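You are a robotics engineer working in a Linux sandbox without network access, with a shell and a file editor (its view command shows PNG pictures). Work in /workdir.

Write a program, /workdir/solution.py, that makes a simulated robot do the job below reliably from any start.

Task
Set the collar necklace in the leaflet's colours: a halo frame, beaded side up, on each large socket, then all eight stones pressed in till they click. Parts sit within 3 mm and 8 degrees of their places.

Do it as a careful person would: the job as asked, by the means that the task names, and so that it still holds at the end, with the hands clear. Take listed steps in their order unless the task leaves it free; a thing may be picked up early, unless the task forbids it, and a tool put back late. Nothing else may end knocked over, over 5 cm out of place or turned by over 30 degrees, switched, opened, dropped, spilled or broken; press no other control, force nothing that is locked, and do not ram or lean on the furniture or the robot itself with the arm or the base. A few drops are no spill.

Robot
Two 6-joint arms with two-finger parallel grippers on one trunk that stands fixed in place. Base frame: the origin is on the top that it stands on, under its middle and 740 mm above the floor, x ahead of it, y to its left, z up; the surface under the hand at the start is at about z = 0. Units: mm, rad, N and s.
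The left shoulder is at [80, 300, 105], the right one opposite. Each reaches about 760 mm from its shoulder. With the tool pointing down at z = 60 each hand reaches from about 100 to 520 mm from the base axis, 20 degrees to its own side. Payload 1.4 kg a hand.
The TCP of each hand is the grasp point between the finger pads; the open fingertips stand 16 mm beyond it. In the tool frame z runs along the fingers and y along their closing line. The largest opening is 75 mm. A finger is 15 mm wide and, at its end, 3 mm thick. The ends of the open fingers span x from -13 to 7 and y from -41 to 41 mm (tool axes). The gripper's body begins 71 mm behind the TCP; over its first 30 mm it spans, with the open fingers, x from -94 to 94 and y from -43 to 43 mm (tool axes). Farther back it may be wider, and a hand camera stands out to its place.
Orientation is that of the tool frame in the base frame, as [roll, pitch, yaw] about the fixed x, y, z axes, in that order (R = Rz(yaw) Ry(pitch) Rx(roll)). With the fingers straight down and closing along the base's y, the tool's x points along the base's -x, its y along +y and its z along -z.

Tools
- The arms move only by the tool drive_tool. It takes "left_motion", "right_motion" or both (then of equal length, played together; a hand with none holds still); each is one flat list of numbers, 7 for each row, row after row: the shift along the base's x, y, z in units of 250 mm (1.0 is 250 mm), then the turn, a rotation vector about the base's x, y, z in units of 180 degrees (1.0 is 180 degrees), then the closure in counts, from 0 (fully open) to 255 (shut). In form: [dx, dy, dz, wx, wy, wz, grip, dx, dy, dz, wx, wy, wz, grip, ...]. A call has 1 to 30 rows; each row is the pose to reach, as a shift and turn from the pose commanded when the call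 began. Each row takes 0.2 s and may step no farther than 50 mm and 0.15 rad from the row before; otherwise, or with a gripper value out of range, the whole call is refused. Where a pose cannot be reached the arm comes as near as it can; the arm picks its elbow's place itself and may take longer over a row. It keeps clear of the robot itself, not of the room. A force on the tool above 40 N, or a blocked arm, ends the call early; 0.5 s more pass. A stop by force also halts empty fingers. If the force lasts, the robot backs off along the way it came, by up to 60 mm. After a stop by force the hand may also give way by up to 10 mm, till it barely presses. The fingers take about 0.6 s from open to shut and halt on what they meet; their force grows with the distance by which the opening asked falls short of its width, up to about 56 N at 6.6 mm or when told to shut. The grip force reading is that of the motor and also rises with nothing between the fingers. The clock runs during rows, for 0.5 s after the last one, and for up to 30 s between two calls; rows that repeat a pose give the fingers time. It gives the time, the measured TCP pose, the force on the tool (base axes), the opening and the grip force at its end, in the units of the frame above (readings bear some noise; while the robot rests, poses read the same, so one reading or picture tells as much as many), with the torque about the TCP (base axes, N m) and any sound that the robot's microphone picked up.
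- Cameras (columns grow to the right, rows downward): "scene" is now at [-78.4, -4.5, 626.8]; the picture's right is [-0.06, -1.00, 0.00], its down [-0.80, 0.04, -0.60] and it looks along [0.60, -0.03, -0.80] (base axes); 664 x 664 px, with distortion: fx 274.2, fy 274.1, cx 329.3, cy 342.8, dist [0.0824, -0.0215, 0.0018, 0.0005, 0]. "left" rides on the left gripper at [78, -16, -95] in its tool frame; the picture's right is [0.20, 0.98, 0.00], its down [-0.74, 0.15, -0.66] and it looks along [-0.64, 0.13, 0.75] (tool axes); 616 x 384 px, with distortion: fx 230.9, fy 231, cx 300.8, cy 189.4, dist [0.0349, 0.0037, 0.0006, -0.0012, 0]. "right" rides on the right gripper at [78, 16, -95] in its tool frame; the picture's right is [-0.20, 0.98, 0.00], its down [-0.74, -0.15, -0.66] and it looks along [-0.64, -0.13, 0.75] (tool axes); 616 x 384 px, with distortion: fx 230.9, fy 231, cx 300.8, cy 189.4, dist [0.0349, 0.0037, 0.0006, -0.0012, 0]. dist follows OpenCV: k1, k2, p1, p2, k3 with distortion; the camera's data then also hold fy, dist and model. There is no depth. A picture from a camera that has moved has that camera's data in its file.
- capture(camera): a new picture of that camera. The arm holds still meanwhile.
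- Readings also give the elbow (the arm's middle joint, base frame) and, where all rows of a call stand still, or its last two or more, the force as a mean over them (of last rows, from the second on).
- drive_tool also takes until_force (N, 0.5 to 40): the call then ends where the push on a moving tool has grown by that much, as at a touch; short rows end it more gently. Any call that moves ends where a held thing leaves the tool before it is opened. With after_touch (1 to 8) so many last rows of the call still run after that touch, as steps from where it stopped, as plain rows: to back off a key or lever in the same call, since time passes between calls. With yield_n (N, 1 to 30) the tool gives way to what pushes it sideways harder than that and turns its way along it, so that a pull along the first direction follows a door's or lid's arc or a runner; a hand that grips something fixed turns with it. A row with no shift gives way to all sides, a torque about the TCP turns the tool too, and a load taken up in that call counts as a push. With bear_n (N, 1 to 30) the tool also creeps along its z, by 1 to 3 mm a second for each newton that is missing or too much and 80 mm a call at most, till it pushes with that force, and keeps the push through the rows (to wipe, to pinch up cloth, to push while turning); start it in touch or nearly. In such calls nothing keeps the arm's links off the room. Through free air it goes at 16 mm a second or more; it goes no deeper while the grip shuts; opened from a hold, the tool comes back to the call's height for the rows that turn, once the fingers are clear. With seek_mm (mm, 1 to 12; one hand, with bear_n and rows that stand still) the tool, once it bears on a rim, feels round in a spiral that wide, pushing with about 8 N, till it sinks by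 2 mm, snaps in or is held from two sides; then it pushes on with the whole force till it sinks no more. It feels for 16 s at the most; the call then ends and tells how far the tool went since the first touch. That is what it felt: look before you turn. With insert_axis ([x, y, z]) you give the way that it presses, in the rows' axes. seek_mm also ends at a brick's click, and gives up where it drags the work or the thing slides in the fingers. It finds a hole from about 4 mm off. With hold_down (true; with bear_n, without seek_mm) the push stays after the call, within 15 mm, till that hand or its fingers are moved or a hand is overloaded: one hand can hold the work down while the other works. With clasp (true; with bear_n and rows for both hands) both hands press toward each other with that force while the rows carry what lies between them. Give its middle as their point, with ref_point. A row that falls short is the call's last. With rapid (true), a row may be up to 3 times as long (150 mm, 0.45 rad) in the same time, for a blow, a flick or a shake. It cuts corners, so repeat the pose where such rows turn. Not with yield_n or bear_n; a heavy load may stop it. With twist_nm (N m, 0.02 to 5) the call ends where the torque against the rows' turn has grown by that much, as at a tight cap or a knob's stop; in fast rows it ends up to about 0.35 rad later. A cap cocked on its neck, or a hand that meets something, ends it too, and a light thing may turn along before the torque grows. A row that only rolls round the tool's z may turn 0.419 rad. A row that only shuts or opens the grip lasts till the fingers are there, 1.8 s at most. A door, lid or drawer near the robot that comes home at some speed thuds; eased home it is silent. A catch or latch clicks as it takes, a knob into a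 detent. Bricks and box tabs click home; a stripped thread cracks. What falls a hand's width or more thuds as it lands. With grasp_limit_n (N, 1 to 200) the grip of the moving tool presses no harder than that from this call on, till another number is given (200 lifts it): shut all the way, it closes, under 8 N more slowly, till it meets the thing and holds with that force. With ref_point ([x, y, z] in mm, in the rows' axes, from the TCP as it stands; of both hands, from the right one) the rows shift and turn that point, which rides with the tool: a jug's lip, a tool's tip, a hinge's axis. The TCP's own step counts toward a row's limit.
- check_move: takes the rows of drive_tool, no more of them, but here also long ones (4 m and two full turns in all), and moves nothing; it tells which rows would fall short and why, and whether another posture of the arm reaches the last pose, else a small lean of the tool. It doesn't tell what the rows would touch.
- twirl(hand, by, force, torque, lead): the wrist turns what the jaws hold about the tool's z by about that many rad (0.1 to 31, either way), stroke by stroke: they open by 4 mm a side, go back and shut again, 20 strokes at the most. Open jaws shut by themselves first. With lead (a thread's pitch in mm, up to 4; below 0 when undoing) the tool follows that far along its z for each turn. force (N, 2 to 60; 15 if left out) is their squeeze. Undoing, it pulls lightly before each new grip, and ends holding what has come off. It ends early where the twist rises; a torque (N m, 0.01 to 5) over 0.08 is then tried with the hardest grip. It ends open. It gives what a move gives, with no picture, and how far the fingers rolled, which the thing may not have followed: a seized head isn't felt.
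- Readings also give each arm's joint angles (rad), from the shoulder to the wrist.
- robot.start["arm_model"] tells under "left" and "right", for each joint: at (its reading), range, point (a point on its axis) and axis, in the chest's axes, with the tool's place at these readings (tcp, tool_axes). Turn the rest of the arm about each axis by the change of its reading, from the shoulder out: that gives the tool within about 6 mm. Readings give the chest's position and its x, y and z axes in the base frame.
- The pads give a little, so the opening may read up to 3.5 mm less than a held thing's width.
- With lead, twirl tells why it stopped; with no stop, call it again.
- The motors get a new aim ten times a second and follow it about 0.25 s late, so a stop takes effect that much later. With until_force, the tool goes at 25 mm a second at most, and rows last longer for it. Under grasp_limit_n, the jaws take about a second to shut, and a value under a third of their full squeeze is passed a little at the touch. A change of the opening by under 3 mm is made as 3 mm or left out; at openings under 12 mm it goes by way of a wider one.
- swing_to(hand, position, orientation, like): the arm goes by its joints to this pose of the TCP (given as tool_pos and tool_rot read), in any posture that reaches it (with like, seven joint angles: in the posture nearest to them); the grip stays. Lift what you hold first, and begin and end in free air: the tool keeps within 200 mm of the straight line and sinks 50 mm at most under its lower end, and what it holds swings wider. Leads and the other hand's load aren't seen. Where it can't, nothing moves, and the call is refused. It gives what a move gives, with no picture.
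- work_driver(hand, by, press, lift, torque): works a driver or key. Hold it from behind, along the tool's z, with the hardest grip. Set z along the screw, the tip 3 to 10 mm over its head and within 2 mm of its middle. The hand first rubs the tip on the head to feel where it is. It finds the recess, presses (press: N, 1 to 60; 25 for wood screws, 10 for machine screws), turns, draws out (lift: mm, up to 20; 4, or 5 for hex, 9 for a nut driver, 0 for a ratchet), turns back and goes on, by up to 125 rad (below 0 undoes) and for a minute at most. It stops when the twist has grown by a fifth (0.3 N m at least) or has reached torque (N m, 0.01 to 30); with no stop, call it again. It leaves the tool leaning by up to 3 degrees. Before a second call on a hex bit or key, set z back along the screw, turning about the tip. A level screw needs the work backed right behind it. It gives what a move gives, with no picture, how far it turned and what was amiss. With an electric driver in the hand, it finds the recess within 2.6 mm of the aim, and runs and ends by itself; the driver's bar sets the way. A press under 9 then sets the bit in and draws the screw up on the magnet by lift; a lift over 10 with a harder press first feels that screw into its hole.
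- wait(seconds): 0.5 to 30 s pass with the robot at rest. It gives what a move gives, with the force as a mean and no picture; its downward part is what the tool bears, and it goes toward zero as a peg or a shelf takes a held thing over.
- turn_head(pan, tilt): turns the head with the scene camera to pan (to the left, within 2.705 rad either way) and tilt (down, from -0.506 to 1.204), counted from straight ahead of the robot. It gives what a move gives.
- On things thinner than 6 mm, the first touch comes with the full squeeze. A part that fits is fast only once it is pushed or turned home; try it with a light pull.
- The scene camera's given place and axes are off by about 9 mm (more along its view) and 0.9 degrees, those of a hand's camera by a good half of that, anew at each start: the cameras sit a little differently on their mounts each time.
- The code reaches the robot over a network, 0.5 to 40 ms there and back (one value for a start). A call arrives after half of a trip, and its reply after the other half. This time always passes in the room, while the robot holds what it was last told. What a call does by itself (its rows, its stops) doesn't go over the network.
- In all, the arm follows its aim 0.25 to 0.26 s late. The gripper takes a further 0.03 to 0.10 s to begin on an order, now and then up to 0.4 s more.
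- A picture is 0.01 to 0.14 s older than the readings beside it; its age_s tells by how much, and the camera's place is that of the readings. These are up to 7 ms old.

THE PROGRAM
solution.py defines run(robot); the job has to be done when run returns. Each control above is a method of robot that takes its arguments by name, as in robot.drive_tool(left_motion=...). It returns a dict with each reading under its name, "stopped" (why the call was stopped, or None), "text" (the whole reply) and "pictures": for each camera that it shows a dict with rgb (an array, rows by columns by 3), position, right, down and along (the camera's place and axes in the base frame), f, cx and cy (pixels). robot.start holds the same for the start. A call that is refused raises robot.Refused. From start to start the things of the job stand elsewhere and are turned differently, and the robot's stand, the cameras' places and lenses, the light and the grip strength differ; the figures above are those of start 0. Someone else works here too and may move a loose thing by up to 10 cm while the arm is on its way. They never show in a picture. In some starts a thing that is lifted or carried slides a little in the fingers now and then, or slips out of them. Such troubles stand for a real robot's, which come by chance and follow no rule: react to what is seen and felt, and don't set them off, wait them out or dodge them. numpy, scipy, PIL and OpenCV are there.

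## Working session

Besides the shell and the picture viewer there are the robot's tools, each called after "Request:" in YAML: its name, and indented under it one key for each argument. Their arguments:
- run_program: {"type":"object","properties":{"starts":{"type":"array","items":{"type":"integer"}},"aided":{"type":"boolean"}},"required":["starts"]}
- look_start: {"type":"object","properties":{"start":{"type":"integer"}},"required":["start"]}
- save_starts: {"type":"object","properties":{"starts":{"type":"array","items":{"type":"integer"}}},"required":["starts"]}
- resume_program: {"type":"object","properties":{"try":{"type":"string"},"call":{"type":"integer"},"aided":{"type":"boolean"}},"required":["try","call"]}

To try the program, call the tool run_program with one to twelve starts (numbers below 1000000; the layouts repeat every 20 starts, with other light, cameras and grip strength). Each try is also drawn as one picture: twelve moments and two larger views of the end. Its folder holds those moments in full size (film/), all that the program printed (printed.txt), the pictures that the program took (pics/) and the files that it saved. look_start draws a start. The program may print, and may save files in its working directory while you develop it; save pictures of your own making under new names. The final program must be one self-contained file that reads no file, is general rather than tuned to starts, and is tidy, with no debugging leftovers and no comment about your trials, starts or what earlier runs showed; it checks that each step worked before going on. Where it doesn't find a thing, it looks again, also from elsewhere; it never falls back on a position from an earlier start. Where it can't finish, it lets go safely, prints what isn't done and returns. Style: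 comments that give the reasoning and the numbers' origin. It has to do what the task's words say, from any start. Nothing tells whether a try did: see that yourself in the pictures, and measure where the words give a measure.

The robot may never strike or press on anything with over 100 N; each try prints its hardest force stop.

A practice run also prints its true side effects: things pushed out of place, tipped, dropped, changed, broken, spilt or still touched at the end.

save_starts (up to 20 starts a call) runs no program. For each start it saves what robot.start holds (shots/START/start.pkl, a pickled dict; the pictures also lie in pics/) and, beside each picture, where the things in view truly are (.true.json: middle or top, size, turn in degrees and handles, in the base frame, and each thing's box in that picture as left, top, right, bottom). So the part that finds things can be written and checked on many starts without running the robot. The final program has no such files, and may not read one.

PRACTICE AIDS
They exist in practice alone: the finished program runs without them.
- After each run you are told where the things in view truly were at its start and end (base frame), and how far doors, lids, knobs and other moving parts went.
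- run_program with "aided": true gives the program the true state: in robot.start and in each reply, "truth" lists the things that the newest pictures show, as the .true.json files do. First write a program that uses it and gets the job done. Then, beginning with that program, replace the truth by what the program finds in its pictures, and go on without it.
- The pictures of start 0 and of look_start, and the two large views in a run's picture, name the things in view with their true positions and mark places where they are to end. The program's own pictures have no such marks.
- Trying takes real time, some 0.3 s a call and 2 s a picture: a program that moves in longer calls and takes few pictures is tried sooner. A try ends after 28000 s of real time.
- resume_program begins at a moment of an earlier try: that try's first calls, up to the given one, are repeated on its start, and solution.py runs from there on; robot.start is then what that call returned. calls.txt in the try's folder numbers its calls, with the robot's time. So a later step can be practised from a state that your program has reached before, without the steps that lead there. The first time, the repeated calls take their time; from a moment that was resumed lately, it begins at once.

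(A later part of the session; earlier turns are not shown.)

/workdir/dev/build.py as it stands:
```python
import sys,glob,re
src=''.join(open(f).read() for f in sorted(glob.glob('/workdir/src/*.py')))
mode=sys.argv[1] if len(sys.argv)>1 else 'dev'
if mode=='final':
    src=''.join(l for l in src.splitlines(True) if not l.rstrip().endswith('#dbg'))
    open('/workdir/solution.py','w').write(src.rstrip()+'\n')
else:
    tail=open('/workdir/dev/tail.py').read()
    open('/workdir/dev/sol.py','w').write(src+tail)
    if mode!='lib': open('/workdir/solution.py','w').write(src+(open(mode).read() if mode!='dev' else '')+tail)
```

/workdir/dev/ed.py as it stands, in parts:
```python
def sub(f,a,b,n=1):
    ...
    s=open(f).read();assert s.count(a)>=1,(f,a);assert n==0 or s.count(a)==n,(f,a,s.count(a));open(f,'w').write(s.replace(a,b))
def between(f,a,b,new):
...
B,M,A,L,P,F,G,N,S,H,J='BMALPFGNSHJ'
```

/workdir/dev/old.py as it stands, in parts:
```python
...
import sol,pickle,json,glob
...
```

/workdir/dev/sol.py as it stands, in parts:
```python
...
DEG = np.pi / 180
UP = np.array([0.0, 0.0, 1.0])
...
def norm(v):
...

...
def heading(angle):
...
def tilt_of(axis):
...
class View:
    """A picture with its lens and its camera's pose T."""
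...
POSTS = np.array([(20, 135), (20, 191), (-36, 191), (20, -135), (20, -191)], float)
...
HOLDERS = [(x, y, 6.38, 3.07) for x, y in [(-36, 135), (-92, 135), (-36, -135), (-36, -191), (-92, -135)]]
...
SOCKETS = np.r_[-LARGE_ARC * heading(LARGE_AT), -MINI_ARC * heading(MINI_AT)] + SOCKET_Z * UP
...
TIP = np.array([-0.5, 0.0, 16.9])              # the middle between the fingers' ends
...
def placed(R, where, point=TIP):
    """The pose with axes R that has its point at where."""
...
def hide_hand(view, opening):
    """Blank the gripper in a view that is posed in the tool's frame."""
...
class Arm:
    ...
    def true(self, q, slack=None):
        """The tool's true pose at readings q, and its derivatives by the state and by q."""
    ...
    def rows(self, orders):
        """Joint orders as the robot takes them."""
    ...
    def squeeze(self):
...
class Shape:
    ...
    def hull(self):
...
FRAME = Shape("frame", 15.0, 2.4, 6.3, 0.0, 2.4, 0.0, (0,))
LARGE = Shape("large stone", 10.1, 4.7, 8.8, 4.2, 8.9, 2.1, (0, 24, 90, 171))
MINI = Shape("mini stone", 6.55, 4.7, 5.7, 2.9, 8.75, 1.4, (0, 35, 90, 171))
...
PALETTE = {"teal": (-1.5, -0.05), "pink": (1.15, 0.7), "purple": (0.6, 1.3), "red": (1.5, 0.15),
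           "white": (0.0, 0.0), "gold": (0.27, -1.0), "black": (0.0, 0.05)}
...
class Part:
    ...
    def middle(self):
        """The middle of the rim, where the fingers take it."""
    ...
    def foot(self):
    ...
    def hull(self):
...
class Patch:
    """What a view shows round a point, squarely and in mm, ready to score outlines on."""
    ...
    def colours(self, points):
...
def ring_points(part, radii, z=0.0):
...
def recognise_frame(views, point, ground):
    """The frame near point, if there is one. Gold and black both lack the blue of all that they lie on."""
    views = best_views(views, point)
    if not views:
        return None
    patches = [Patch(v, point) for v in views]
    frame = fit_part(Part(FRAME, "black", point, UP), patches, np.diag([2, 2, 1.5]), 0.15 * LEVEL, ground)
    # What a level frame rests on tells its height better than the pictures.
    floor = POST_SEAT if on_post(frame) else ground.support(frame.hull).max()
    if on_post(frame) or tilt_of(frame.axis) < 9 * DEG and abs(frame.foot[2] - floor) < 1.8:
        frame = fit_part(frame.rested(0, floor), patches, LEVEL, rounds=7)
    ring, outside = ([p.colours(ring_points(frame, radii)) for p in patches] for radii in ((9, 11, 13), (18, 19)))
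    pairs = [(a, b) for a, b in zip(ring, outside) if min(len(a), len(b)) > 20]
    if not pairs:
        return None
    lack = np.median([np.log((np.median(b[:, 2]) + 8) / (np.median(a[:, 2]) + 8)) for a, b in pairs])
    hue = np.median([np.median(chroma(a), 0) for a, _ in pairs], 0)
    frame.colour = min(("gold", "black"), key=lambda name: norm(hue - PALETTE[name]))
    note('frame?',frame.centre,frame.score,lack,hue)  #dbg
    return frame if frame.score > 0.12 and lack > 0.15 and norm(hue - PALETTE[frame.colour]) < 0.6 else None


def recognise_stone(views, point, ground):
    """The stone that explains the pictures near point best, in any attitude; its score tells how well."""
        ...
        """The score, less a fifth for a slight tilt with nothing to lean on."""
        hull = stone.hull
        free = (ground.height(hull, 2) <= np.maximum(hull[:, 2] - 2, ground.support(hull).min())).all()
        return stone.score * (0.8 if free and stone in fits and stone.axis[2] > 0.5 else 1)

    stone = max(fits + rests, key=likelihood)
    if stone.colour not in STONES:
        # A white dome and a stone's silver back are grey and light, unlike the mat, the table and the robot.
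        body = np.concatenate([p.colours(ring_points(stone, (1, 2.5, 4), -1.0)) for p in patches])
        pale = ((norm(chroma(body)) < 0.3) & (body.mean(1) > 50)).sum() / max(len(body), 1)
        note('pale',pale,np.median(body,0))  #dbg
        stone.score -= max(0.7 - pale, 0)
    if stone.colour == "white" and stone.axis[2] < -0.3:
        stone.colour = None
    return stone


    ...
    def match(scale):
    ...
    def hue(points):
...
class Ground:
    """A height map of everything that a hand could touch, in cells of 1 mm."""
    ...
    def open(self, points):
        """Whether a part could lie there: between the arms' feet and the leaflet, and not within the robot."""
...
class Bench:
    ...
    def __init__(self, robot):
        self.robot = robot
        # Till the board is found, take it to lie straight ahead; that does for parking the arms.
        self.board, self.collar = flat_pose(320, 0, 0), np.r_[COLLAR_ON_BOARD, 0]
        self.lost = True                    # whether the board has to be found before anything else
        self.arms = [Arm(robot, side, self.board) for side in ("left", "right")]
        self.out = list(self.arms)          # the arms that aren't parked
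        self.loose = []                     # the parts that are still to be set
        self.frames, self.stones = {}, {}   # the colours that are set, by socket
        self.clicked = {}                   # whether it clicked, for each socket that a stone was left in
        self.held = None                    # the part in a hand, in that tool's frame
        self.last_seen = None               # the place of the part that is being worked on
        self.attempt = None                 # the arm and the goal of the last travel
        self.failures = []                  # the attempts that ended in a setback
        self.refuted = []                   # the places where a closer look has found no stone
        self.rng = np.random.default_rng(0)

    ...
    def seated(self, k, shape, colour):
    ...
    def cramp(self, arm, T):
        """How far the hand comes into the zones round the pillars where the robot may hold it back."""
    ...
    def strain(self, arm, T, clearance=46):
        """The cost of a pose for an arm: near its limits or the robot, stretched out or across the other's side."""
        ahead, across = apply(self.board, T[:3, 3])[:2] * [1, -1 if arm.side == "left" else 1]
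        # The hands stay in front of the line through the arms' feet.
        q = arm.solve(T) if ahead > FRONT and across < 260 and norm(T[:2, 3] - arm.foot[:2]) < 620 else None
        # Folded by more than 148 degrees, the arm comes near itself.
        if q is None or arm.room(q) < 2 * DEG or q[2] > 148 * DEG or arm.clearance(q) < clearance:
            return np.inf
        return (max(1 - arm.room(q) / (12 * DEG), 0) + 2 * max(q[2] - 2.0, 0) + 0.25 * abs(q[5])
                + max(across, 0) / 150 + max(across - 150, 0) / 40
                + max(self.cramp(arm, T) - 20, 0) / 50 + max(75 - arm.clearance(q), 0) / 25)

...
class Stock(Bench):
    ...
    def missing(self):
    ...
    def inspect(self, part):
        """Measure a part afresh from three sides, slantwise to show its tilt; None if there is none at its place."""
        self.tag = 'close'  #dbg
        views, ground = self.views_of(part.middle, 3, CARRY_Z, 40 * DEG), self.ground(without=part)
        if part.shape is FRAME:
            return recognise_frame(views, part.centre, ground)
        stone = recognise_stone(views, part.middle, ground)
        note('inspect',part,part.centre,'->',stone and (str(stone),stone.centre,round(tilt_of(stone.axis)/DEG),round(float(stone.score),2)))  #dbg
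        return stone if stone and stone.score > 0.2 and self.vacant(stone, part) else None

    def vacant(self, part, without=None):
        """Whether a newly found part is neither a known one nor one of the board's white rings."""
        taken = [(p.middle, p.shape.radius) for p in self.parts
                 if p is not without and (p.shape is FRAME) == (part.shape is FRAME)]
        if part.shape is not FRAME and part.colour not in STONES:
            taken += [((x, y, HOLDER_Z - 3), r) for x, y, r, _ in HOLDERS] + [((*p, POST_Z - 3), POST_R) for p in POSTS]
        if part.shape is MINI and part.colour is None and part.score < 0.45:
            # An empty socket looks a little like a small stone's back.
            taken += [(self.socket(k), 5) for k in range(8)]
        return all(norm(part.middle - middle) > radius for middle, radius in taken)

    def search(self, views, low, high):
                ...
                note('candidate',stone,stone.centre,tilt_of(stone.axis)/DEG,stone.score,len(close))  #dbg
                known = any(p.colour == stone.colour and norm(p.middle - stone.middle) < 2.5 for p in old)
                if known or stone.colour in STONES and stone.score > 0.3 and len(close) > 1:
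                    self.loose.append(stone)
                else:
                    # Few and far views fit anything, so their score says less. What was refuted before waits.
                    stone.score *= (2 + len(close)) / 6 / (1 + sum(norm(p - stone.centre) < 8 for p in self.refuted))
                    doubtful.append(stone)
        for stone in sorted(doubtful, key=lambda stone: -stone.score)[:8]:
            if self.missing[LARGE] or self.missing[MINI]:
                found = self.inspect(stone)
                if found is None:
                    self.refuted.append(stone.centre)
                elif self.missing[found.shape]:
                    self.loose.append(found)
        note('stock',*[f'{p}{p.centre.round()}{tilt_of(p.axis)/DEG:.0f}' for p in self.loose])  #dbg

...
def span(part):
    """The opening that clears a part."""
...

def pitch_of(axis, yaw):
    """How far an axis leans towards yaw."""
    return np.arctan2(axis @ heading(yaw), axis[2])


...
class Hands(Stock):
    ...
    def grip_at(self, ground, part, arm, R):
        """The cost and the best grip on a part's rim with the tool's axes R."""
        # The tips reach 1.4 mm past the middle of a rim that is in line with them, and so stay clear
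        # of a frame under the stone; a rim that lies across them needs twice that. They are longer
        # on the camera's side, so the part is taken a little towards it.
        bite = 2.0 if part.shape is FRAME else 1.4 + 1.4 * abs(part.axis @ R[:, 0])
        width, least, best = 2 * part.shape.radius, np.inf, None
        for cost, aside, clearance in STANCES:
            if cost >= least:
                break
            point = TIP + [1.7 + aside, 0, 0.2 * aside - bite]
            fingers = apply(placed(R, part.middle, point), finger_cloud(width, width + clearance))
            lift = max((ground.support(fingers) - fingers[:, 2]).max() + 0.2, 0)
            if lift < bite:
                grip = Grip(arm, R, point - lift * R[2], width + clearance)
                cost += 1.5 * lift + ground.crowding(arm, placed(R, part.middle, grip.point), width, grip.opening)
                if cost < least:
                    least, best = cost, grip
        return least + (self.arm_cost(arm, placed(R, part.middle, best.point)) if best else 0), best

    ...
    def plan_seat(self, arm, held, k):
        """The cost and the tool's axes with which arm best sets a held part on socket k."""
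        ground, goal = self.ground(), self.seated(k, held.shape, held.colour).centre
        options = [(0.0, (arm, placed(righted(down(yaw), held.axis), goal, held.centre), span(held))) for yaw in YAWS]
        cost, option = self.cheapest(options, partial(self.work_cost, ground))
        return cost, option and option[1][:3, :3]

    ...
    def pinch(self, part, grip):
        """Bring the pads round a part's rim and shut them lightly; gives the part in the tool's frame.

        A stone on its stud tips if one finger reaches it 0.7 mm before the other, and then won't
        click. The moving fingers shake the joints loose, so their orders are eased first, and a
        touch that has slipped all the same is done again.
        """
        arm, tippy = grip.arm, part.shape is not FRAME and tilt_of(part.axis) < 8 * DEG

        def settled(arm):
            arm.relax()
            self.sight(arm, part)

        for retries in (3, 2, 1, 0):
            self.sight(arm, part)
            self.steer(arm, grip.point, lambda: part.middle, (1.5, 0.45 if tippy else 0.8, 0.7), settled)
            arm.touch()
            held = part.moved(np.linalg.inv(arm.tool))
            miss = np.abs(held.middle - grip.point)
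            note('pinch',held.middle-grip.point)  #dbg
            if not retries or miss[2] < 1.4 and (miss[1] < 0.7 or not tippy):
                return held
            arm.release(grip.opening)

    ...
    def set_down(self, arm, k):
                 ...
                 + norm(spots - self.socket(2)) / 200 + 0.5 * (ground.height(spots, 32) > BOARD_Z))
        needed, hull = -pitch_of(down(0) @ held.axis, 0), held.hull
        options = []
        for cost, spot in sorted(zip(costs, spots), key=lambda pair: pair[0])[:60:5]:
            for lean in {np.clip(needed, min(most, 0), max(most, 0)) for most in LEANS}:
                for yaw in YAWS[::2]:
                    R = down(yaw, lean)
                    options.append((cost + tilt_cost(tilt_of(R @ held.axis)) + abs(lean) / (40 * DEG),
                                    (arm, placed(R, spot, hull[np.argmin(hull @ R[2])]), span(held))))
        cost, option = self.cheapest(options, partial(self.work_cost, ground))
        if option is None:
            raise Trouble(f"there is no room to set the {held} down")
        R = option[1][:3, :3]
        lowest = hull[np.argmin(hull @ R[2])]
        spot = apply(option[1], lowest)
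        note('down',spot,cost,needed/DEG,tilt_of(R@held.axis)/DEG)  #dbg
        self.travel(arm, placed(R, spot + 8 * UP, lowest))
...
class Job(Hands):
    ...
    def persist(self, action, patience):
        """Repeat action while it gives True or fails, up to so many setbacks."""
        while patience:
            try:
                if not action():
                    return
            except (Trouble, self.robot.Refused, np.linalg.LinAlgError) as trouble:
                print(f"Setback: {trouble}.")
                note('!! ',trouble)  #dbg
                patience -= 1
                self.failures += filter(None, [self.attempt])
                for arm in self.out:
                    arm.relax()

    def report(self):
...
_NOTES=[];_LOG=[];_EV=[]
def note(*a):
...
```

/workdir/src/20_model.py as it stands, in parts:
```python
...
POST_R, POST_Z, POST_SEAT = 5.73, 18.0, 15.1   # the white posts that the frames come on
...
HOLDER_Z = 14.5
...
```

```bash
cd /workdir && cat > dev/patch.py <<'EOF'
# patch.py RUN call x y z [n] : the patches round a point in the last n views up to that call
import sys,glob,pickle,numpy as np,cv2
sys.path.insert(0,'/workdir/dev')
from sol import *
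def load(run):
    run=glob.glob(f'/workdir/runs/{run}*')[0];st,L=pickle.load(open(run+'/log.pkl','rb'));ev=pickle.load(open(run+'/ev.pkl','rb'));return st,L,ev
def view(L,i,k):
    P=dict(L[i-1][2]['pictures'][k['side']]);P['rgb']=cv2.imdecode(P['rgb'],1);v=View(P);v.T=k['mount'];hide_hand(v,k['opening']);v.T=k['T'];v.placed=k['placed'];v.collar=k['collar'];return v
def last_views(L,ev,call,n=3): return [view(L,i,k) for i,kind,k in [e for e in ev if e[1]=='view' and e[0]<=call][-n:]]
if __name__=='__main__':
    st,L,ev=load(sys.argv[1]);rows=[]
    for a in sys.argv[2:]:
        c,x,y,z=map(float,a.split(','))
        rows.append(np.hstack([cv2.resize(Patch(v,np.array([x,y,z])).rgb,None,fx=2,fy=2) for v in last_views(L,ev,c)]))
    cv2.imwrite('/tmp/a.png',np.clip(np.vstack(rows),0,255)[...,::-1].astype(np.uint8))
EOF
python3 dev/patch.py 036_start290 81,-29.3,-52,15 224,-141.3,-160.7,18.5 1101,-141.3,-160.7,18.5
```

```text
(no output)
```

View /tmp/a.png

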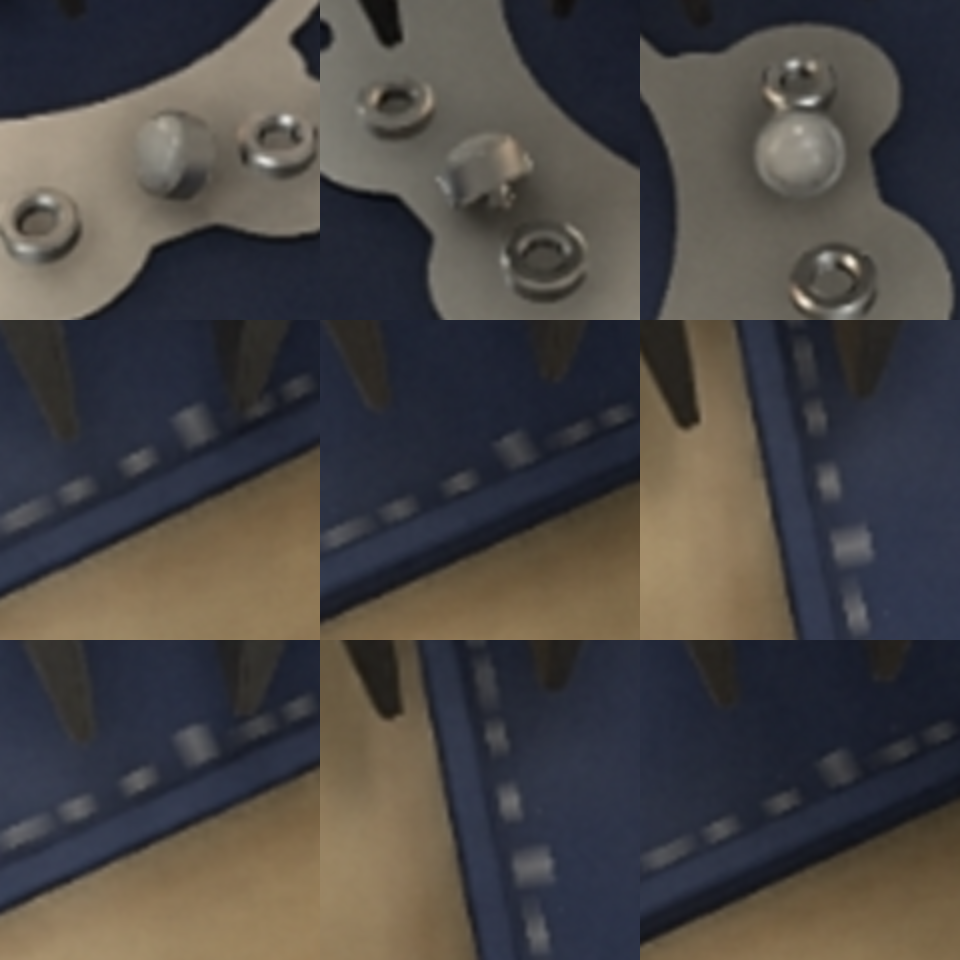

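```bash
cd /workdir && cat > /tmp/e2.py <<'EOF'
import sys
sys.path.insert(0,'/workdir/dev')
from ed import *
sub(P,'''        body = np.concatenate([p.colours(ring_points(stone, (1, 2.5, 4), -1.0)) for p in patches])
''','''        disc = np.concatenate([r * heading(np.arange(12) * np.pi / 6)[:, :2] for r in (1.5, 2.7, 3.5)])
        body = np.concatenate([p.colours(stone.centre - stone.axis + disc @ p.plane) for p in patches])
''')
sub(P,'''    return frame if frame.score > 0.12 and lack > 0.15 and norm(hue - PALETTE[frame.colour]) < 0.6 else None
''','''    # Glinting gold may have as much blue as the dark mat, but nothing else comes near its hue.
    off = norm(hue - PALETTE[frame.colour])
    return frame if frame.score > 0.12 and off < 0.6 and (lack > 0.15 or frame.colour == "gold" and off < 0.3) else None
''')
sub(N,'''                + max(self.cramp(arm, T) - 20, 0) / 50 +''','''                + max(46 * DEG - q[2], 0) / (4 * DEG) + max(self.cramp(arm, T) - 20, 0) / 50
                +''')
sub(N,'''        # Folded by more than 148 degrees, the arm comes near itself.
''','''        # Folded by more than 148 degrees, the arm comes near itself; by less than 35, its wrist lags behind the order.
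''')
sub(H,'''def pitch_of(axis, yaw):''','''def standoff(held):
    """By how much the fingertips stand out under a held frame; it is let go that far over what it comes to lie on."""
    return max(TIP[2] - 0.5 - held.foot[2], 0) * (held.shape is FRAME)


def pitch_of(axis, yaw):''')
sub(H,'''self.seated(k, held.shape, held.colour).centre
        options''','''self.seated(k, held.shape, held.colour).centre + standoff(held) * UP
        options''')
sub(H,'''(arm, placed(R, spot, hull[np.argmin(hull @ R[2])]), span(held))))''','''(arm, placed(R, spot + standoff(held) * UP, hull[np.argmin(hull @ R[2])]),
                                     span(held))))''')
sub(H,'bite = 2.0 if part.shape is FRAME','bite = 1.8 if part.shape is FRAME')
sub(H,'''0.45 if tippy else 0.8, 0.7), settled)''','''0.45 if tippy else 0.8, 0.75), settled)''')
sub(H,'''            if not retries or miss[2] < 1.4 and (miss[1] < 0.7 or not tippy):''','''            if not retries or miss[2] < (1.1 if part.shape is FRAME else 1.4) and (miss[1] < 0.7 or not tippy):''')
sub(J,'''                self.failures += filter(None, [self.attempt])
''','''                self.failures += filter(None, [self.attempt])
                # A part that hasn't been found may be what was in the way.
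                self.unfound = 0
''')
EOF
python3 /tmp/e2.py && python3 dev/build.py lib && cat > dev/insp.py <<'EOF'
# insp.py RUNS : re-run the close inspections of pale stones, against the truth
import sys,glob,re,pickle,numpy as np
sys.path.insert(0,'/workdir/dev')
from patch import *
import sol
from multiprocessing import Pool
def one(run):
    out=[]
    try: st,L,ev=load(run.split('/')[-1])
    except Exception: return out
    if not st.get('truth'): return out
    for n in open(run+'/notes.txt'):
        m=re.match(r'\[(\d+)\] inspect (white|overturned) \w+ stone \[(.*?)\]',n)
        if not m: continue
        i=int(m[1]);p=np.array(m[3].split(),float)
        vs=last_views(L,ev,i)
        T=[x for k in range(i-8,i) for x in (L[k][2].get('truth') or [])]
        b=[x for x in T+st['truth'] if 'board' in x['name']][0]
        sol._NOTES.clear()
        s=recognise_stone(vs,p-2*UP*(m[2]=='white'),Ground(vs[-1].collar,[]))
        if s is None: continue
        pale=[float(t.split()[2]) for t in sol._NOTES if 'pale' in t]
        c=s.middle[:2]+np.array(b['centre'][:2])
        d=min([norm(np.array(x['centre'][:2])-c) for x in T if 'snap' in x['name']] or [99])
        out.append((run[-12:],i,str(s),s.centre.round(1),round(tilt_of(s.axis)/DEG),round(float(s.score),2),pale,round(d,1)))
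    return out
if __name__=='__main__':
    runs=sorted(sum([glob.glob(f'/workdir/runs/{r}*') for r in sys.argv[1:]],[]))
    R=sum(Pool(2).map(one,runs),[]);pickle.dump(R,open('/tmp/insp.pkl','wb'))
    real=[r for r in R if r[-1]<4.5];fake=[r for r in R if r[-1]>=4.5]
    print(len(real),len(fake))
    for r in sorted(real,key=lambda r:r[5])[:14]: print('real',*r)
    for r in sorted(fake,key=lambda r:-r[5])[:24]: print('fake',*r)
EOF
time python3 dev/insp.py 022 028 032 036
```

```text
214 142
real 028_start244 100 white mini stone [110.5 103.   14.7] 104 -0.66 [0.0] 1.8
real 036_start290 81 white mini stone [-30.2 -50.8  18.3] 35 0.16 [1.0] 2.5
real 032_start262 1107 overturned large stone [ 83.7 103.2  13.7] 146 0.18 [0.58] 2.7
real 022_start217 206 white mini stone [-50.6  20.7  18.3] 35 0.23 [1.0] 0.7
real 022_start217 107 white mini stone [-50.9  20.6  18.3] 35 0.25 [1.0] 1.0
real 032_start262 951 white mini stone [ 88.6 101.5  14.6] 90 0.28 [0.69] 4.4
real 032_start272 831 white mini stone [ 40.5 -49.8  16.3] 2 0.28 [1.0] 0.6
real 022_start219 1070 white mini stone [-300.4  152.3    8. ] 35 0.29 [1.0] 0.5
real 032_start262 1126 overturned large stone [ 84.9 102.3  14.1] 139 0.29 [0.74] 2.4
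real 032_start279 990 white mini stone [89.3 40.1 16.6] 29 0.29 [0.99] 0.5
real 032_start276 184 white mini stone [-116.9  145.4   15.4] 81 0.3 [0.96] 0.5
real 036_start286 75 white mini stone [73.6 53.8 16.8] 0 0.3 [1.0] 0.6
real 022_start219 757 white mini stone [-300.1  152.4    7.9] 35 0.31 [1.0] 0.8
real 028_start250 179 white mini stone [-29.4 -52.3  17.4] 53 0.31 [1.0] 0.4
fake 028_start242 1740 overturned mini stone [-229.3 -202.5    3.2] 150 0.58 [1.0] 226.8
fake 032_start262 803 overturned mini stone [-36.1 135.   10.3] 175 0.51 [0.7] 131.2
fake 032_start262 688 overturned mini stone [-19.9  68.8  13.5] 151 0.38 [0.81] 34.7
fake 032_start262 576 overturned mini stone [-19.6  69.2  13.5] 149 0.36 [0.82] 34.4
fake 032_start262 894 overturned mini stone [-19.8  69.3  13.7] 143 0.35 [0.81] 65.0
fake 032_start262 739 overturned mini stone [-20.   69.2  13.7] 145 0.34 [0.8] 65.1
fake 032_start262 847 overturned mini stone [-22.4  65.1  15.4] 146 0.33 [0.8] 64.7
fake 032_start262 546 white mini stone [  23.2 -189.7   17.7] 24 0.32 [1.0] 97.0
fake 032_start262 809 white mini stone [ 21.2 133.3  16.8] 0 0.32 [1.0] 116.3
fake 028_start242 1617 white mini stone [ 21.7 190.1  16.8] 0 0.31 [1.0] 124.0
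fake 028_start242 3872 white mini stone [ 22.2 191.3  16.8] 0 0.29 [1.0] 125.2
fake 028_start242 4672 white mini stone [ 21.7 189.7  16.8] 0 0.29 [1.0] 123.6
fake 028_start242 3406 white mini stone [ 22.  190.4  16.8] 0 0.28 [1.0] 124.3
fake 028_start242 4289 white mini stone [ 21.9 135.1  16.8] 0 0.28 [1.0] 73.5
fake 028_start242 5230 overturned mini stone [-34.8 192.4  13.4] 156 0.28 [1.0] 122.5
fake 032_start262 986 white mini stone [ 17.4 135.8  20.8] 12 0.28 [1.0] 73.7
fake 028_start242 4104 white mini stone [ 21.5 133.9  16.8] 0 0.27 [1.0] 72.4
fake 032_start268 500 white mini stone [  22.  -135.3   16.8] 0 0.27 [1.0] 77.3
fake 028_start242 1623 white mini stone [ 24.  134.3  16.5] 24 0.26 [1.0] 73.6
fake 028_start242 3605 white mini stone [ 19.7 135.6  19.5] 4 0.26 [1.0] 73.0
fake 028_start242 4991 white mini stone [ 22.  135.1  16.8] 0 0.26 [1.0] 73.7
fake 028_start242 5412 white mini stone [ 18.2 135.   20.3] 4 0.26 [1.0] 71.6
fake 028_start242 5133 white mini stone [ 15.7 191.4  19.4] 25 0.25 [1.0] 123.7
fake 028_start242 5557 white mini stone [-39.8 190.5  18.8] 25 0.25 [1.0] 120.9
real	5m9.908s
user	7m45.629s
sys	0m5.020s
```

```bash
cd /workdir && python3 - <<'EOF'
import sys,pickle,numpy as np
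sys.path.insert(0,'/workdir/dev')
from sol import *
R=pickle.load(open('/tmp/insp.pkl','rb'))
K=np.r_[POSTS,np.array(HOLDERS)[:,:2]]
for r in sorted([r for r in R if r[-1]>=4.5 and r[5]>0.08 and norm(K-r[3][:2]).min()>6.5],key=lambda r:-r[5]): print(*r, 'sock' if norm(SOCKETS[:,:2]+[30,0]-r[3][:2]).min()<8 else '')
EOF
```

```text
028_start242 1740 overturned mini stone [-229.3 -202.5    3.2] 150 0.58 [1.0] 226.8 
032_start262 688 overturned mini stone [-19.9  68.8  13.5] 151 0.38 [0.81] 34.7 sock
032_start262 576 overturned mini stone [-19.6  69.2  13.5] 149 0.36 [0.82] 34.4 sock
032_start262 894 overturned mini stone [-19.8  69.3  13.7] 143 0.35 [0.81] 65.0 sock
032_start262 739 overturned mini stone [-20.   69.2  13.7] 145 0.34 [0.8] 65.1 sock
032_start262 847 overturned mini stone [-22.4  65.1  15.4] 146 0.33 [0.8] 64.7 sock
032_start262 980 overturned mini stone [-17.5  66.4  15.8] 113 0.24 [0.62] 64.4 sock
032_start262 973 white mini stone [-140.9  171.    18.8] 83 0.23 [1.0] 225.2 
036_start290 224 white mini stone [-141.3 -160.6   18.6] 90 0.22 [0.65] 101.7 
028_start242 175 white mini stone [84.9 29.9 17.4] 79 0.15 [0.72] 69.5 
028_start242 3107 white mini stone [ 14.3 195.2  15.5] 79 0.15 [0.9] 128.8 
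028_start242 3518 white mini stone [ 12.7 189.5  15.5] 61 0.14 [0.84] 119.3 
028_start242 2319 white mini stone [-40.9 196.4  15.6] 77 0.12 [0.82] 129.1 
036_start290 1101 white mini stone [-141.3 -161.5   18.6] 90 0.12 [0.56] 139.6 
028_start242 5566 white mini stone [  12.  -134.7   15.3] 67 0.11 [0.69] 79.9 
028_start242 2026 white mini stone [86.9 31.5 17.9] 79 0.1 [0.61] 68.9 
028_start242 5259 white mini stone [-86.7 254.9  16. ] 52 0.1 [0.65] 197.8 
032_start262 827 overturned mini stone [41.9 67.3 16.1] 126 0.1 [0.62] 52.6 
028_start242 5051 overturned mini stone [-87.1 260.4   5.4] 115 0.09 [0.61] 199.3 
```

```bash
cd /workdir && cat > /tmp/e3.py <<'EOF'
import sys
sys.path.insert(0,'/workdir/dev')
from ed import *
sub(P,'stone.score -= max(0.7 - pale, 0)','stone.score -= max((0.85 if stone.colour and stone.axis[2] > -0.3 else 0.7) - pale, 0)')
sub(S,'stone.score > 0.2 and self.vacant(stone, part)','stone.score > 0.14 and self.vacant(stone, part)')
sub(S,'''            taken += [((x, y, HOLDER_Z - 3), r) for x, y, r, _ in HOLDERS] + [((*p, POST_Z - 3), POST_R) for p in POSTS]
''','''            taken += [((x, y, HOLDER_Z - 3), radius) for x, y, radius, _ in HOLDERS]
            taken += [((*post, POST_Z - 3), POST_R + 2) for post in POSTS]
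''')
between(S,'''        for stone in sorted(doubtful''','''        note('stock\'''','''        missing = self.missing
        for stone in sorted(doubtful, key=lambda stone: -stone.score)[:8]:
            if missing[LARGE] or missing[MINI]:
                found = self.inspect(stone)
                if found is None:
                    self.refuted.append(stone.centre)
                elif missing[found.shape]:
                    # A white stone on the pale collar scores no better than a false find, so keep it but go on.
                    self.loose.append(found)
                    missing[found.shape] -= int(found.score > 0.3)
''')
sub(H,'''        held = self.pinch(part, grip)
        arm.squeeze()
''','''        held = self.pinch(part, grip)
        arm.squeeze()
        if arm.empty:
            self.refuted.append(part.centre)
''')
sub(N,'the places where a closer look has found no stone','the places where a closer look or a grip has found no stone')
EOF
python3 /tmp/e3.py && python3 dev/build.py lib && cat dev/why.py && cat dev/world.py && ls shots | head -40 | tr '\n' ' '
```

```text
# why.py layout x y [side]: the cheapest rakes and grips, with the keep-out left aside
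import sys;sys.path.insert(0,'/workdir/dev')
from world import *
l=int(sys.argv[1]);m=World(l);install(m);found=sol.find_board(m.start['pictures']['scene']);j=sol.Job(m);j.board,_,j.collar=found
for a in j.arms: a.forget(j.board)
j.loose=list(m.parts);p=min(m.parts,key=lambda p:norm(p.centre[:2]-[float(x) for x in sys.argv[2:4]]))
print(p,p.centre,tilt_of(p.axis)/DEG,'base',apply(j.board,p.centre),[round(norm((a.foot-p.centre)[:2])) for a in j.arms])
def ypr(T):
    R=T[:3,:3];roll=np.arcsin(R[2,1]);yaw=np.arctan2(-R[0,1],R[1,1]);return np.round([yaw/DEG,np.arcsin(R[2,0]/np.cos(roll))/DEG,roll/DEG])
def all_(options,extra):
    out=[]
    for c,o in options:
        if c>14 or sys.argv[4:] and o[0].side!=sys.argv[4] or np.isinf(j.strain(*o[:2])): continue
        e=extra(*o)
        if np.isfinite(e): out.append((c+e,c,o))
    out.sort(key=lambda x:x[0]);print(len(options),len(out))
    for t,c,o in out[:14]: print('%.1f base %.1f strain %.1f cramp %.0f'%(t,c,j.strain(*o[:2]),j.cramp(*o[:2])),o[0].side,ypr(o[1]),apply(o[1],TIP)-p.middle,o[3:] ,(o[0].solve(o[1])/DEG).round())
    return np.inf,None
if __name__=='__main__':
    j.cheapest=all_;j.plan_grip(p,lambda *a:0);j.plan_rake(p)
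# logic test: kinematic mock + perception oracle.  usage: world.py layouts...
import sys;sys.path.insert(0,'/workdir/dev')
from mock import *
import sv,io,contextlib
class World(Mock):
    def __init__(s,l):
        super().__init__(l);s.parts=[];s.held=None;s.seat={};s.hits=[]
        T=true_parts(l)+[('white mini',np.array(p,float),0) for k,p in ((17,(24,-47,14)),(18,(84,48,14)),(13,(49,-7,14)),(0,(40,30,14)),(14,(100,150,14))) if k==l]
        rng=np.random.default_rng(l+int(sys.argv[0]=='x'))
        for n,c,t in T:
            if not any(w in n for w in('frame','snap','mini')): continue
            sh=sv.shape_of(n);ax=rot(heading(rng.uniform(0,6.3))*t*DEG)@UP
            s.parts.append(Part(sh,n.split()[0],c+ax*(.4 if sh is FRAME else 2.3 if sh is LARGE else 2.8),ax,.6))
    def contact(s,a,q):
        if s.held and s.held[0] is a:
            for _ in range(3):
                T,_,J=a.true(q);p=s.held[1].moved(T);low=p.hull[:,2].min();d=norm((s.job.socket(slice(0,8))-p.foot)[:,:2])
                floor=s.G.support(p.centre)-(1.5 if tilt_of(p.axis)>.15 else .5)
                if d.min()<2 and p.shape is not FRAME:
                    floor=SOCKET_Z-2.6
                    if low<floor-12: s.heard='snap'
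                if low<floor: q=q.copy();q[1]+=(floor-low)/J[2,1]
        return q
    def grip(s,a,w):
        if s.held and s.held[0] is a:
            r=s.held[1].shape.radius
            if w<2*r: return 2*r-2
            p=s.held[1].moved(a.tool);s.held=None;t=tilt_of(p.axis)/DEG
            if p.shape is not FRAME:
                t=p.shape.rests[0 if t<12 else 1 if t<68 else 2 if t<98 else 3];p.axis=unit(p.axis*[1,1,0]+1e-9)*np.sin(t*DEG)+np.cos(t*DEG)*UP
                p.centre=p.centre+(s.G.support(p.centre)-p.hull[:,2].min())*UP
                if t>120: p.axis=rot(np.random.uniform(0,6.3)*UP)@p.axis
            s.parts.append(p)
        elif w<1:
            for p in s.parts:
                if norm(p.middle-apply(a.tool,TIP))<5: s.parts.remove(p);h=p.moved(np.linalg.inv(a.tool));h.axis=unit(h.axis*[1,0,1]);s.held=a,h;return 2*p.shape.radius-2
        return w
    def drive_tool(s,**k):
        r=super().drive_tool(**k)
        return r
def go(l,patch=None):
    m=World(l);install(m);fb=sol.__dict__.setdefault('_fb',sol.find_board);found=fb(m.start['pictures']['scene']);sol.find_board=lambda p:found
    def loc(arm,view,collar,doubt): view.placed=True;arm.spread=arm.spread*0+np.eye(len(DOUBT))*1e-9;return collar
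    sol.locate=loc
    def rec(frame):
        def f(views,point,ground):
            if not best_views(views,point): return None
            for p in m.parts:
                if (p.shape is FRAME)==frame and norm(p.middle[:2]-point[:2])<8: return replace(p,colour=p.colour if p.axis[2]>-.3 else None)
        return f
    sol.recognise_frame,sol.recognise_stone=rec(True),rec(False)
    sol.hints=lambda v,g,lo,hi:[[(1,p.middle) for p in m.parts if (p.shape is FRAME)==f and (p.centre[:2]>lo).all() and (p.centre[:2]<hi).all()] for f in(True,False)]
    sol.fit_part=lambda part,*a,**k:replace(part,score=.6)
    sol.Patch=type('P',(),dict(__init__=lambda s,*a:None,shifts=lambda s,d:None));sol.Arm.press=lambda s,*a:setattr(s,'clicks',s.clicks+1)
    sol.read_leaflet=lambda v:[{c:0.} for c in 'gold black gold black gold teal pink purple pink teal white red white'.split()]
    sol._NOTES.clear();sol._EV.clear();j=m.job=sol.Job(m);m.G=Ground(found[2],[]);t=time.time();out=io.StringIO()
    if patch: patch(m,j)
    with contextlib.redirect_stdout(out): j.persist(j.step,SETBACKS);j.persist(j.retire,5);j.report()
    N=sol._NOTES;open(f'/tmp/notes{l}.txt','w').write('\n'.join(N))
    g=[n.split() for n in N if '] grip' in n];d=[n for n in N if '] down' in n]
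    print(l,'calls',m.calls,'checks',getattr(m,'checks',0),'cpu %.0f'%(time.time()-t),len(j.frames),len(j.stones),'restages',len(d),'grip costs',' '.join(x[[i for i,w in enumerate(x) if w in('frame','stone')][0]+1][:3] for x in g),'|',' '.join(x for x in out.getvalue().splitlines() if not x.startswith('All'))[:500],flush=True)
if __name__=='__main__':
    for l in sys.argv[1:]:
        try: go(int(l))
        except Exception:
            import traceback;print(l,traceback.format_exc()[-700:]);open(f'/tmp/notes{l}.txt','w').write('\n'.join(sol._NOTES))
0 1 10 11 12 13 14 15 16 17 18 19 2 3 4 5 6 7 8 9 
```

Request:
look_start:
  start: 17

```text
time_s: 0.0
left_tool_pos: [398.7, 295.0, 111.1]
left_tool_rot: [-3.133, -0.011, -3.14]
left_contact_force: [0.3, -0.4, -0.3]
left_wrist_torque: [0.01, -0.02, 0.0]
left_grip_width: 75.0
left_gripper_force: 0.2
left_joint angles: [0.009, 0.443, 0.0, 1.339, 1.37, 1.562, 0.01]
left_elbow: [192.9, 299.1, 344.1]
right_tool_pos: [397.5, -295.3, 119.1]
right_tool_rot: [3.133, -0.03, 3.136]
right_contact_force: [0.7, -0.6, -0.2]
right_wrist_torque: [0.05, 0.0, -0.04]
right_grip_width: 75.0
right_gripper_force: 0.1
right_joint angles: [0.007, 0.459, 0.0, 1.29, 1.422, 1.562, 0.012]
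right_elbow: [197.0, -299.1, 341.9]
chest position: [0.2, -0.1, 104.8]
chest axes: [[1.0, 0.0, 0.0], [0.0, 1.0, 0.0], [0.0, 0.0, 1.0]]
head pan, tilt: [-0.017, 0.892]
pictures: runs/037_start17/pics/000_scene.png, runs/037_start17/pics/000_right.png, runs/037_start17/pics/000_left.png
```

View /workdir/runs/037_start17/pics/000_scene.png

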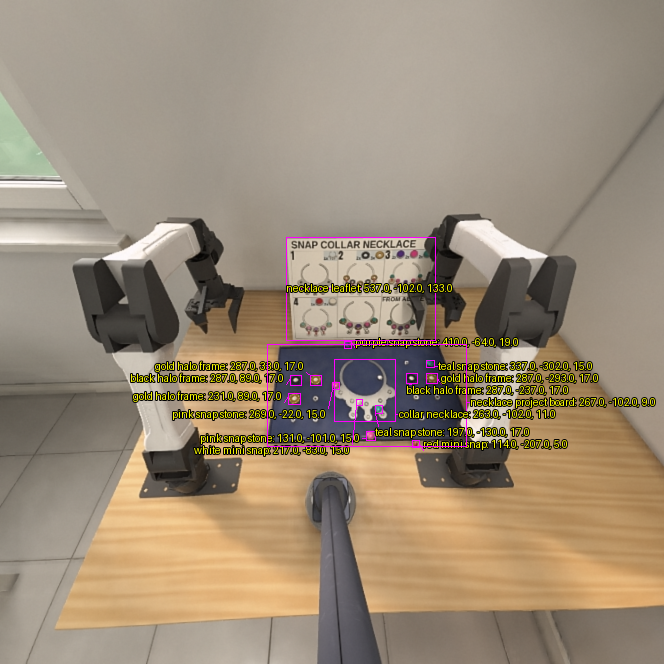

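```bash
cd /workdir && time python3 dev/why.py 17 -153 -205 2>&1 | cut -c1-200; cat dev/mock.py; python3 - <<'EOF'
import json
for t in json.load(open('/workdir/shots/17/pics/000_scene.true.json')) if True else []:
    print({k:v for k,v in t.items() if k in('name','centre','tilt','foot_top_z')})
EOF
```

```text
red mini stone [-153.99 -103.74    7.29] 35.0 base [ 119.83 -215.65    7.29] [519, 103]
1728 0
12096 38
15.0 base 9.8 strain 3.0 cramp 56 right [ -0. -10. -26.] [ -4.92 -14.93  -1.29] (array([[  -0.98,    0.  ,    0.17, -161.51],
       [  -0.08,    0.9 ,   -0.43,  -62.47],
       [  -0.16,   -0.44,   -0.89,   18.96],
       [   0.  ,    0.  ,    0.  ,    1.  ]]),) [ 67. -11. 144.  68. 110.  67.]
15.2 base 10.8 strain 3.1 cramp 57 right [ -0. -10. -26.] [ -7.88 -15.16  -1.76] (array([[  -0.98,    0.  ,    0.17, -164.46],
       [  -0.08,    0.9 ,   -0.43,  -62.7 ],
       [  -0.16,   -0.44,   -0.89,   18.49],
       [   0.  ,    0.  ,    0.  ,    1.  ]]),) [ 67. -11. 144.  68. 109.  68.]
15.3 base 9.8 strain 3.2 cramp 59 right [  5. -10. -26.] [ -3.6  -15.3   -1.29] (array([[  -0.97,   -0.08,    0.21, -165.17],
       [  -0.16,    0.9 ,   -0.41,  -63.36],
       [  -0.16,   -0.44,   -0.89,   18.96],
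       [   0.  ,    0.  ,    0.  ,    1.  ]]),) [ 68. -12. 144.  67. 111.  64.]
15.3 base 9.5 strain 2.7 cramp 52 right [ 10.   0. -26.] [ -5.35 -15.72  -1.55] (array([[  -0.98,   -0.16,    0.08, -168.97],
       [  -0.17,    0.89,   -0.43,  -64.07],
       [   0.  ,   -0.44,   -0.9 ,   19.  ],
       [   0.  ,    0.  ,    0.  ,    1.  ]]),) [ 62.  -8. 142.  66. 106.  54.]
15.9 base 10.4 strain 2.6 cramp 51 right [  5.   0. -26.] [ -6.7  -15.19  -1.55] (array([[  -1.  ,   -0.08,    0.04, -165.36],
       [  -0.09,    0.9 ,   -0.44,  -62.84],
       [   0.  ,   -0.44,   -0.9 ,   19.  ],
       [   0.  ,    0.  ,    0.  ,    1.  ]]),) [ 60.  -7. 142.  67. 105.  57.]
16.1 base 10.3 strain 2.6 cramp 49 right [ -0.   0. -26.] [ -8.   -14.55  -1.55] (array([[  -1.  ,    0.  ,    0.  , -161.66],
       [   0.  ,    0.9 ,   -0.44,  -61.94],
       [   0.  ,   -0.44,   -0.9 ,   19.  ],
       [   0.  ,    0.  ,    0.  ,    1.  ]]),) [ 58.  -7. 142.  67. 104.  60.]
16.3 base 9.2 strain 3.1 cramp 57 right [  5. -10. -26.] [ -0.68 -14.82  -0.82] (array([[  -0.97,   -0.08,    0.21, -162.24],
       [  -0.16,    0.9 ,   -0.41,  -62.87],
       [  -0.16,   -0.44,   -0.89,   19.43],
       [   0.  ,    0.  ,    0.  ,    1.  ]]),) [ 68. -12. 144.  67. 111.  63.]
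16.3 base 9.2 strain 3.0 cramp 55 right [ -0. -10. -26.] [ -1.97 -14.7   -0.82] (array([[  -0.98,    0.  ,    0.17, -158.56],
       [  -0.08,    0.9 ,   -0.43,  -62.24],
       [  -0.16,   -0.44,   -0.89,   19.43],
       [   0.  ,    0.  ,    0.  ,    1.  ]]),) [ 66. -11. 143.  67. 110.  66.]
16.7 base 10.3 strain 2.9 cramp 56 right [  5.  10. -13.] [ -6.61 -14.87   0.2 ] (array([[  -0.98,   -0.08,   -0.15, -162.02],
       [  -0.05,    0.97,   -0.24,  -65.9 ],
       [   0.17,   -0.22,   -0.96,   21.87],
       [   0.  ,    0.  ,    0.  ,    1.  ]]),) [ 43. -12. 143.  64.  94.  39.]
17.0 base 10.2 strain 3.0 cramp 58 right [ -0.  10. -13.] [ -7.88 -14.24   0.2 ] (array([[  -0.98,    0.  ,   -0.17, -158.6 ],
       [   0.04,    0.97,   -0.22,  -65.27],
       [   0.17,   -0.22,   -0.96,   21.87],
       [   0.  ,    0.  ,    0.  ,    1.  ]]),) [ 41. -12. 144.  64.  93.  42.]
17.0 base 9.6 strain 2.8 cramp 53 right [ 15.  -0. -26.] [ -3.96 -16.12  -1.55] (array([[  -0.97,   -0.23,    0.11, -172.46],
       [  -0.26,    0.87,   -0.42,  -65.6 ],
       [  -0.  ,   -0.44,   -0.9 ,   19.  ],
       [   0.  ,    0.  ,    0.  ,    1.  ]]),) [ 64.  -8. 143.  66. 107.  51.]
17.1 base 8.6 strain 3.5 cramp 59 right [-180.    0.   26.] [ -1.   -14.55  -1.55] (array([[   1.  ,    0.  ,    0.  , -153.66],
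       [   0.  ,   -0.9 ,   -0.44,  -61.94],
       [   0.  ,    0.44,   -0.9 ,   19.  ],
       [   0.  ,    0.  ,    0.  ,    1.  ]]),) [ 84. -12. 146.  72.  93. -96.]
17.1 base 9.8 strain 4.4 cramp 56 left [ -0. -10. -26.] [ -4.92 -14.93  -1.29] (array([[  -0.98,    0.  ,    0.17, -161.51],
       [  -0.08,    0.9 ,   -0.43,  -62.47],
       [  -0.16,   -0.44,   -0.89,   18.96],
       [   0.  ,    0.  ,    0.  ,    1.  ]]),) [82. 37. 84. 32. 96. 83.]
17.3 base 10.8 strain 4.5 cramp 57 left [ -0. -10. -26.] [ -7.88 -15.16  -1.76] (array([[  -0.98,    0.  ,    0.17, -164.46],
       [  -0.08,    0.9 ,   -0.43,  -62.7 ],
       [  -0.16,   -0.44,   -0.89,   18.49],
       [   0.  ,    0.  ,    0.  ,    1.  ]]),) [82. 37. 84. 32. 97. 83.]
# kinematics-only stand-in for the robot: blank pictures, exact joints
import sys;sys.path.insert(0,'/workdir/dev')
import sol,pickle,json,glob,copy,time
from sol import *
from old import truth as true_parts
class Mock:
    class Refused(Exception): pass
    def __init__(s,layout):
        s.start=pickle.load(open(f'/workdir/shots/{layout}/start.pkl','rb'));s.layout=layout
        T={}
        for f in glob.glob(f'/workdir/shots/{layout}/pics/*.true.json'):
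            for t in json.load(open(f))['things']: T[(t['name'],tuple(t['centre']))]=t
        s.start['truth']=list(T.values());s.calls=0;s.arms={};s.t=0;s.heard=None
        s.state={k:v for k,v in s.start.items() if k not in('pictures','truth','arm_model')}
    def bind(s,arm): s.arms[arm.side]=arm;arm.mock_order=arm.order.copy();arm.mock_q=arm.q.copy()
    def contact(s,a,q): return q
    def grip(s,a,w): return w
    def drive_tool(s,**k):
        s.calls+=1;s.heard=None
        for h,a in s.arms.items():
            rows=k.get(h+'_motion')
            if rows is None: continue
            rows=np.reshape(rows,(-1,7));assert 1<=len(rows)<=30,len(rows);s.t+=.2*len(rows)+.5
            T0=a.chain(a.mock_order)[0];q=a.mock_order.copy();last=T0
            for r in rows:
                G=nudge(T0,np.r_[r[:3]*250,r[3:6]*np.pi]);d=gap(G,last);assert norm(d[:3])<=50 and norm(d[3:])<=.15,d;last=G
                for _ in range(6):
                    T,J,_=a.chain(q);q=q+np.linalg.lstsq(J,gap(G,T),rcond=None)[0]
                if (q<a.limits[:,0]).any() or (q>a.limits[:,1]).any(): print('LIMIT',h,q/DEG)
                a.mock_q=s.contact(a,np.clip(a.mock_q,q-FRICTION,q+FRICTION))
            a.mock_order=q;T=a.chain(a.mock_q)[0]
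            s.state[h+'_tool_pos']=T[:3,3];s.state[h+'_tool_rot']=Rotation.from_matrix(T[:3,:3]).as_euler('xyz');s.state[h+'_joint angles']=np.insert(a.mock_q,2,0)
            s.state[h+'_grip_width']=s.grip(a,75*(1-rows[-1,6]/255))
        return {**s.state,'stopped':None,**({'heard':s.heard} if s.heard else {})}
    def check_move(s,**k):
        s.calls+=1;s.checks=getattr(s,'checks',0)+1;assert all(len(v)<=210 for v in k.values());return {'text':'ok'}
    def capture(s,camera):
        s.calls+=1;return {'pictures':{camera:s.start['pictures'][camera]}}
def install(m):
    init=sol.Arm.__dict__.get('_init') or sol.Arm.__init__;sol.Arm._init=init
    def f(self,*a): init(self,*a);m.bind(self)
    sol.Arm.__init__=f
    def loc(arm,view,collar,doubt): view.placed=True;return collar
    sol.locate=loc
real	2m57.772s
user	2m21.440s
sys	0m0.740s
Traceback (most recent call last):
  File "<stdin>", line 3, in <module>
AttributeError: 'str' object has no attribute 'items'
```

```bash
cd /workdir && python3 dev/build.py dev
```

```text
(no output)
```

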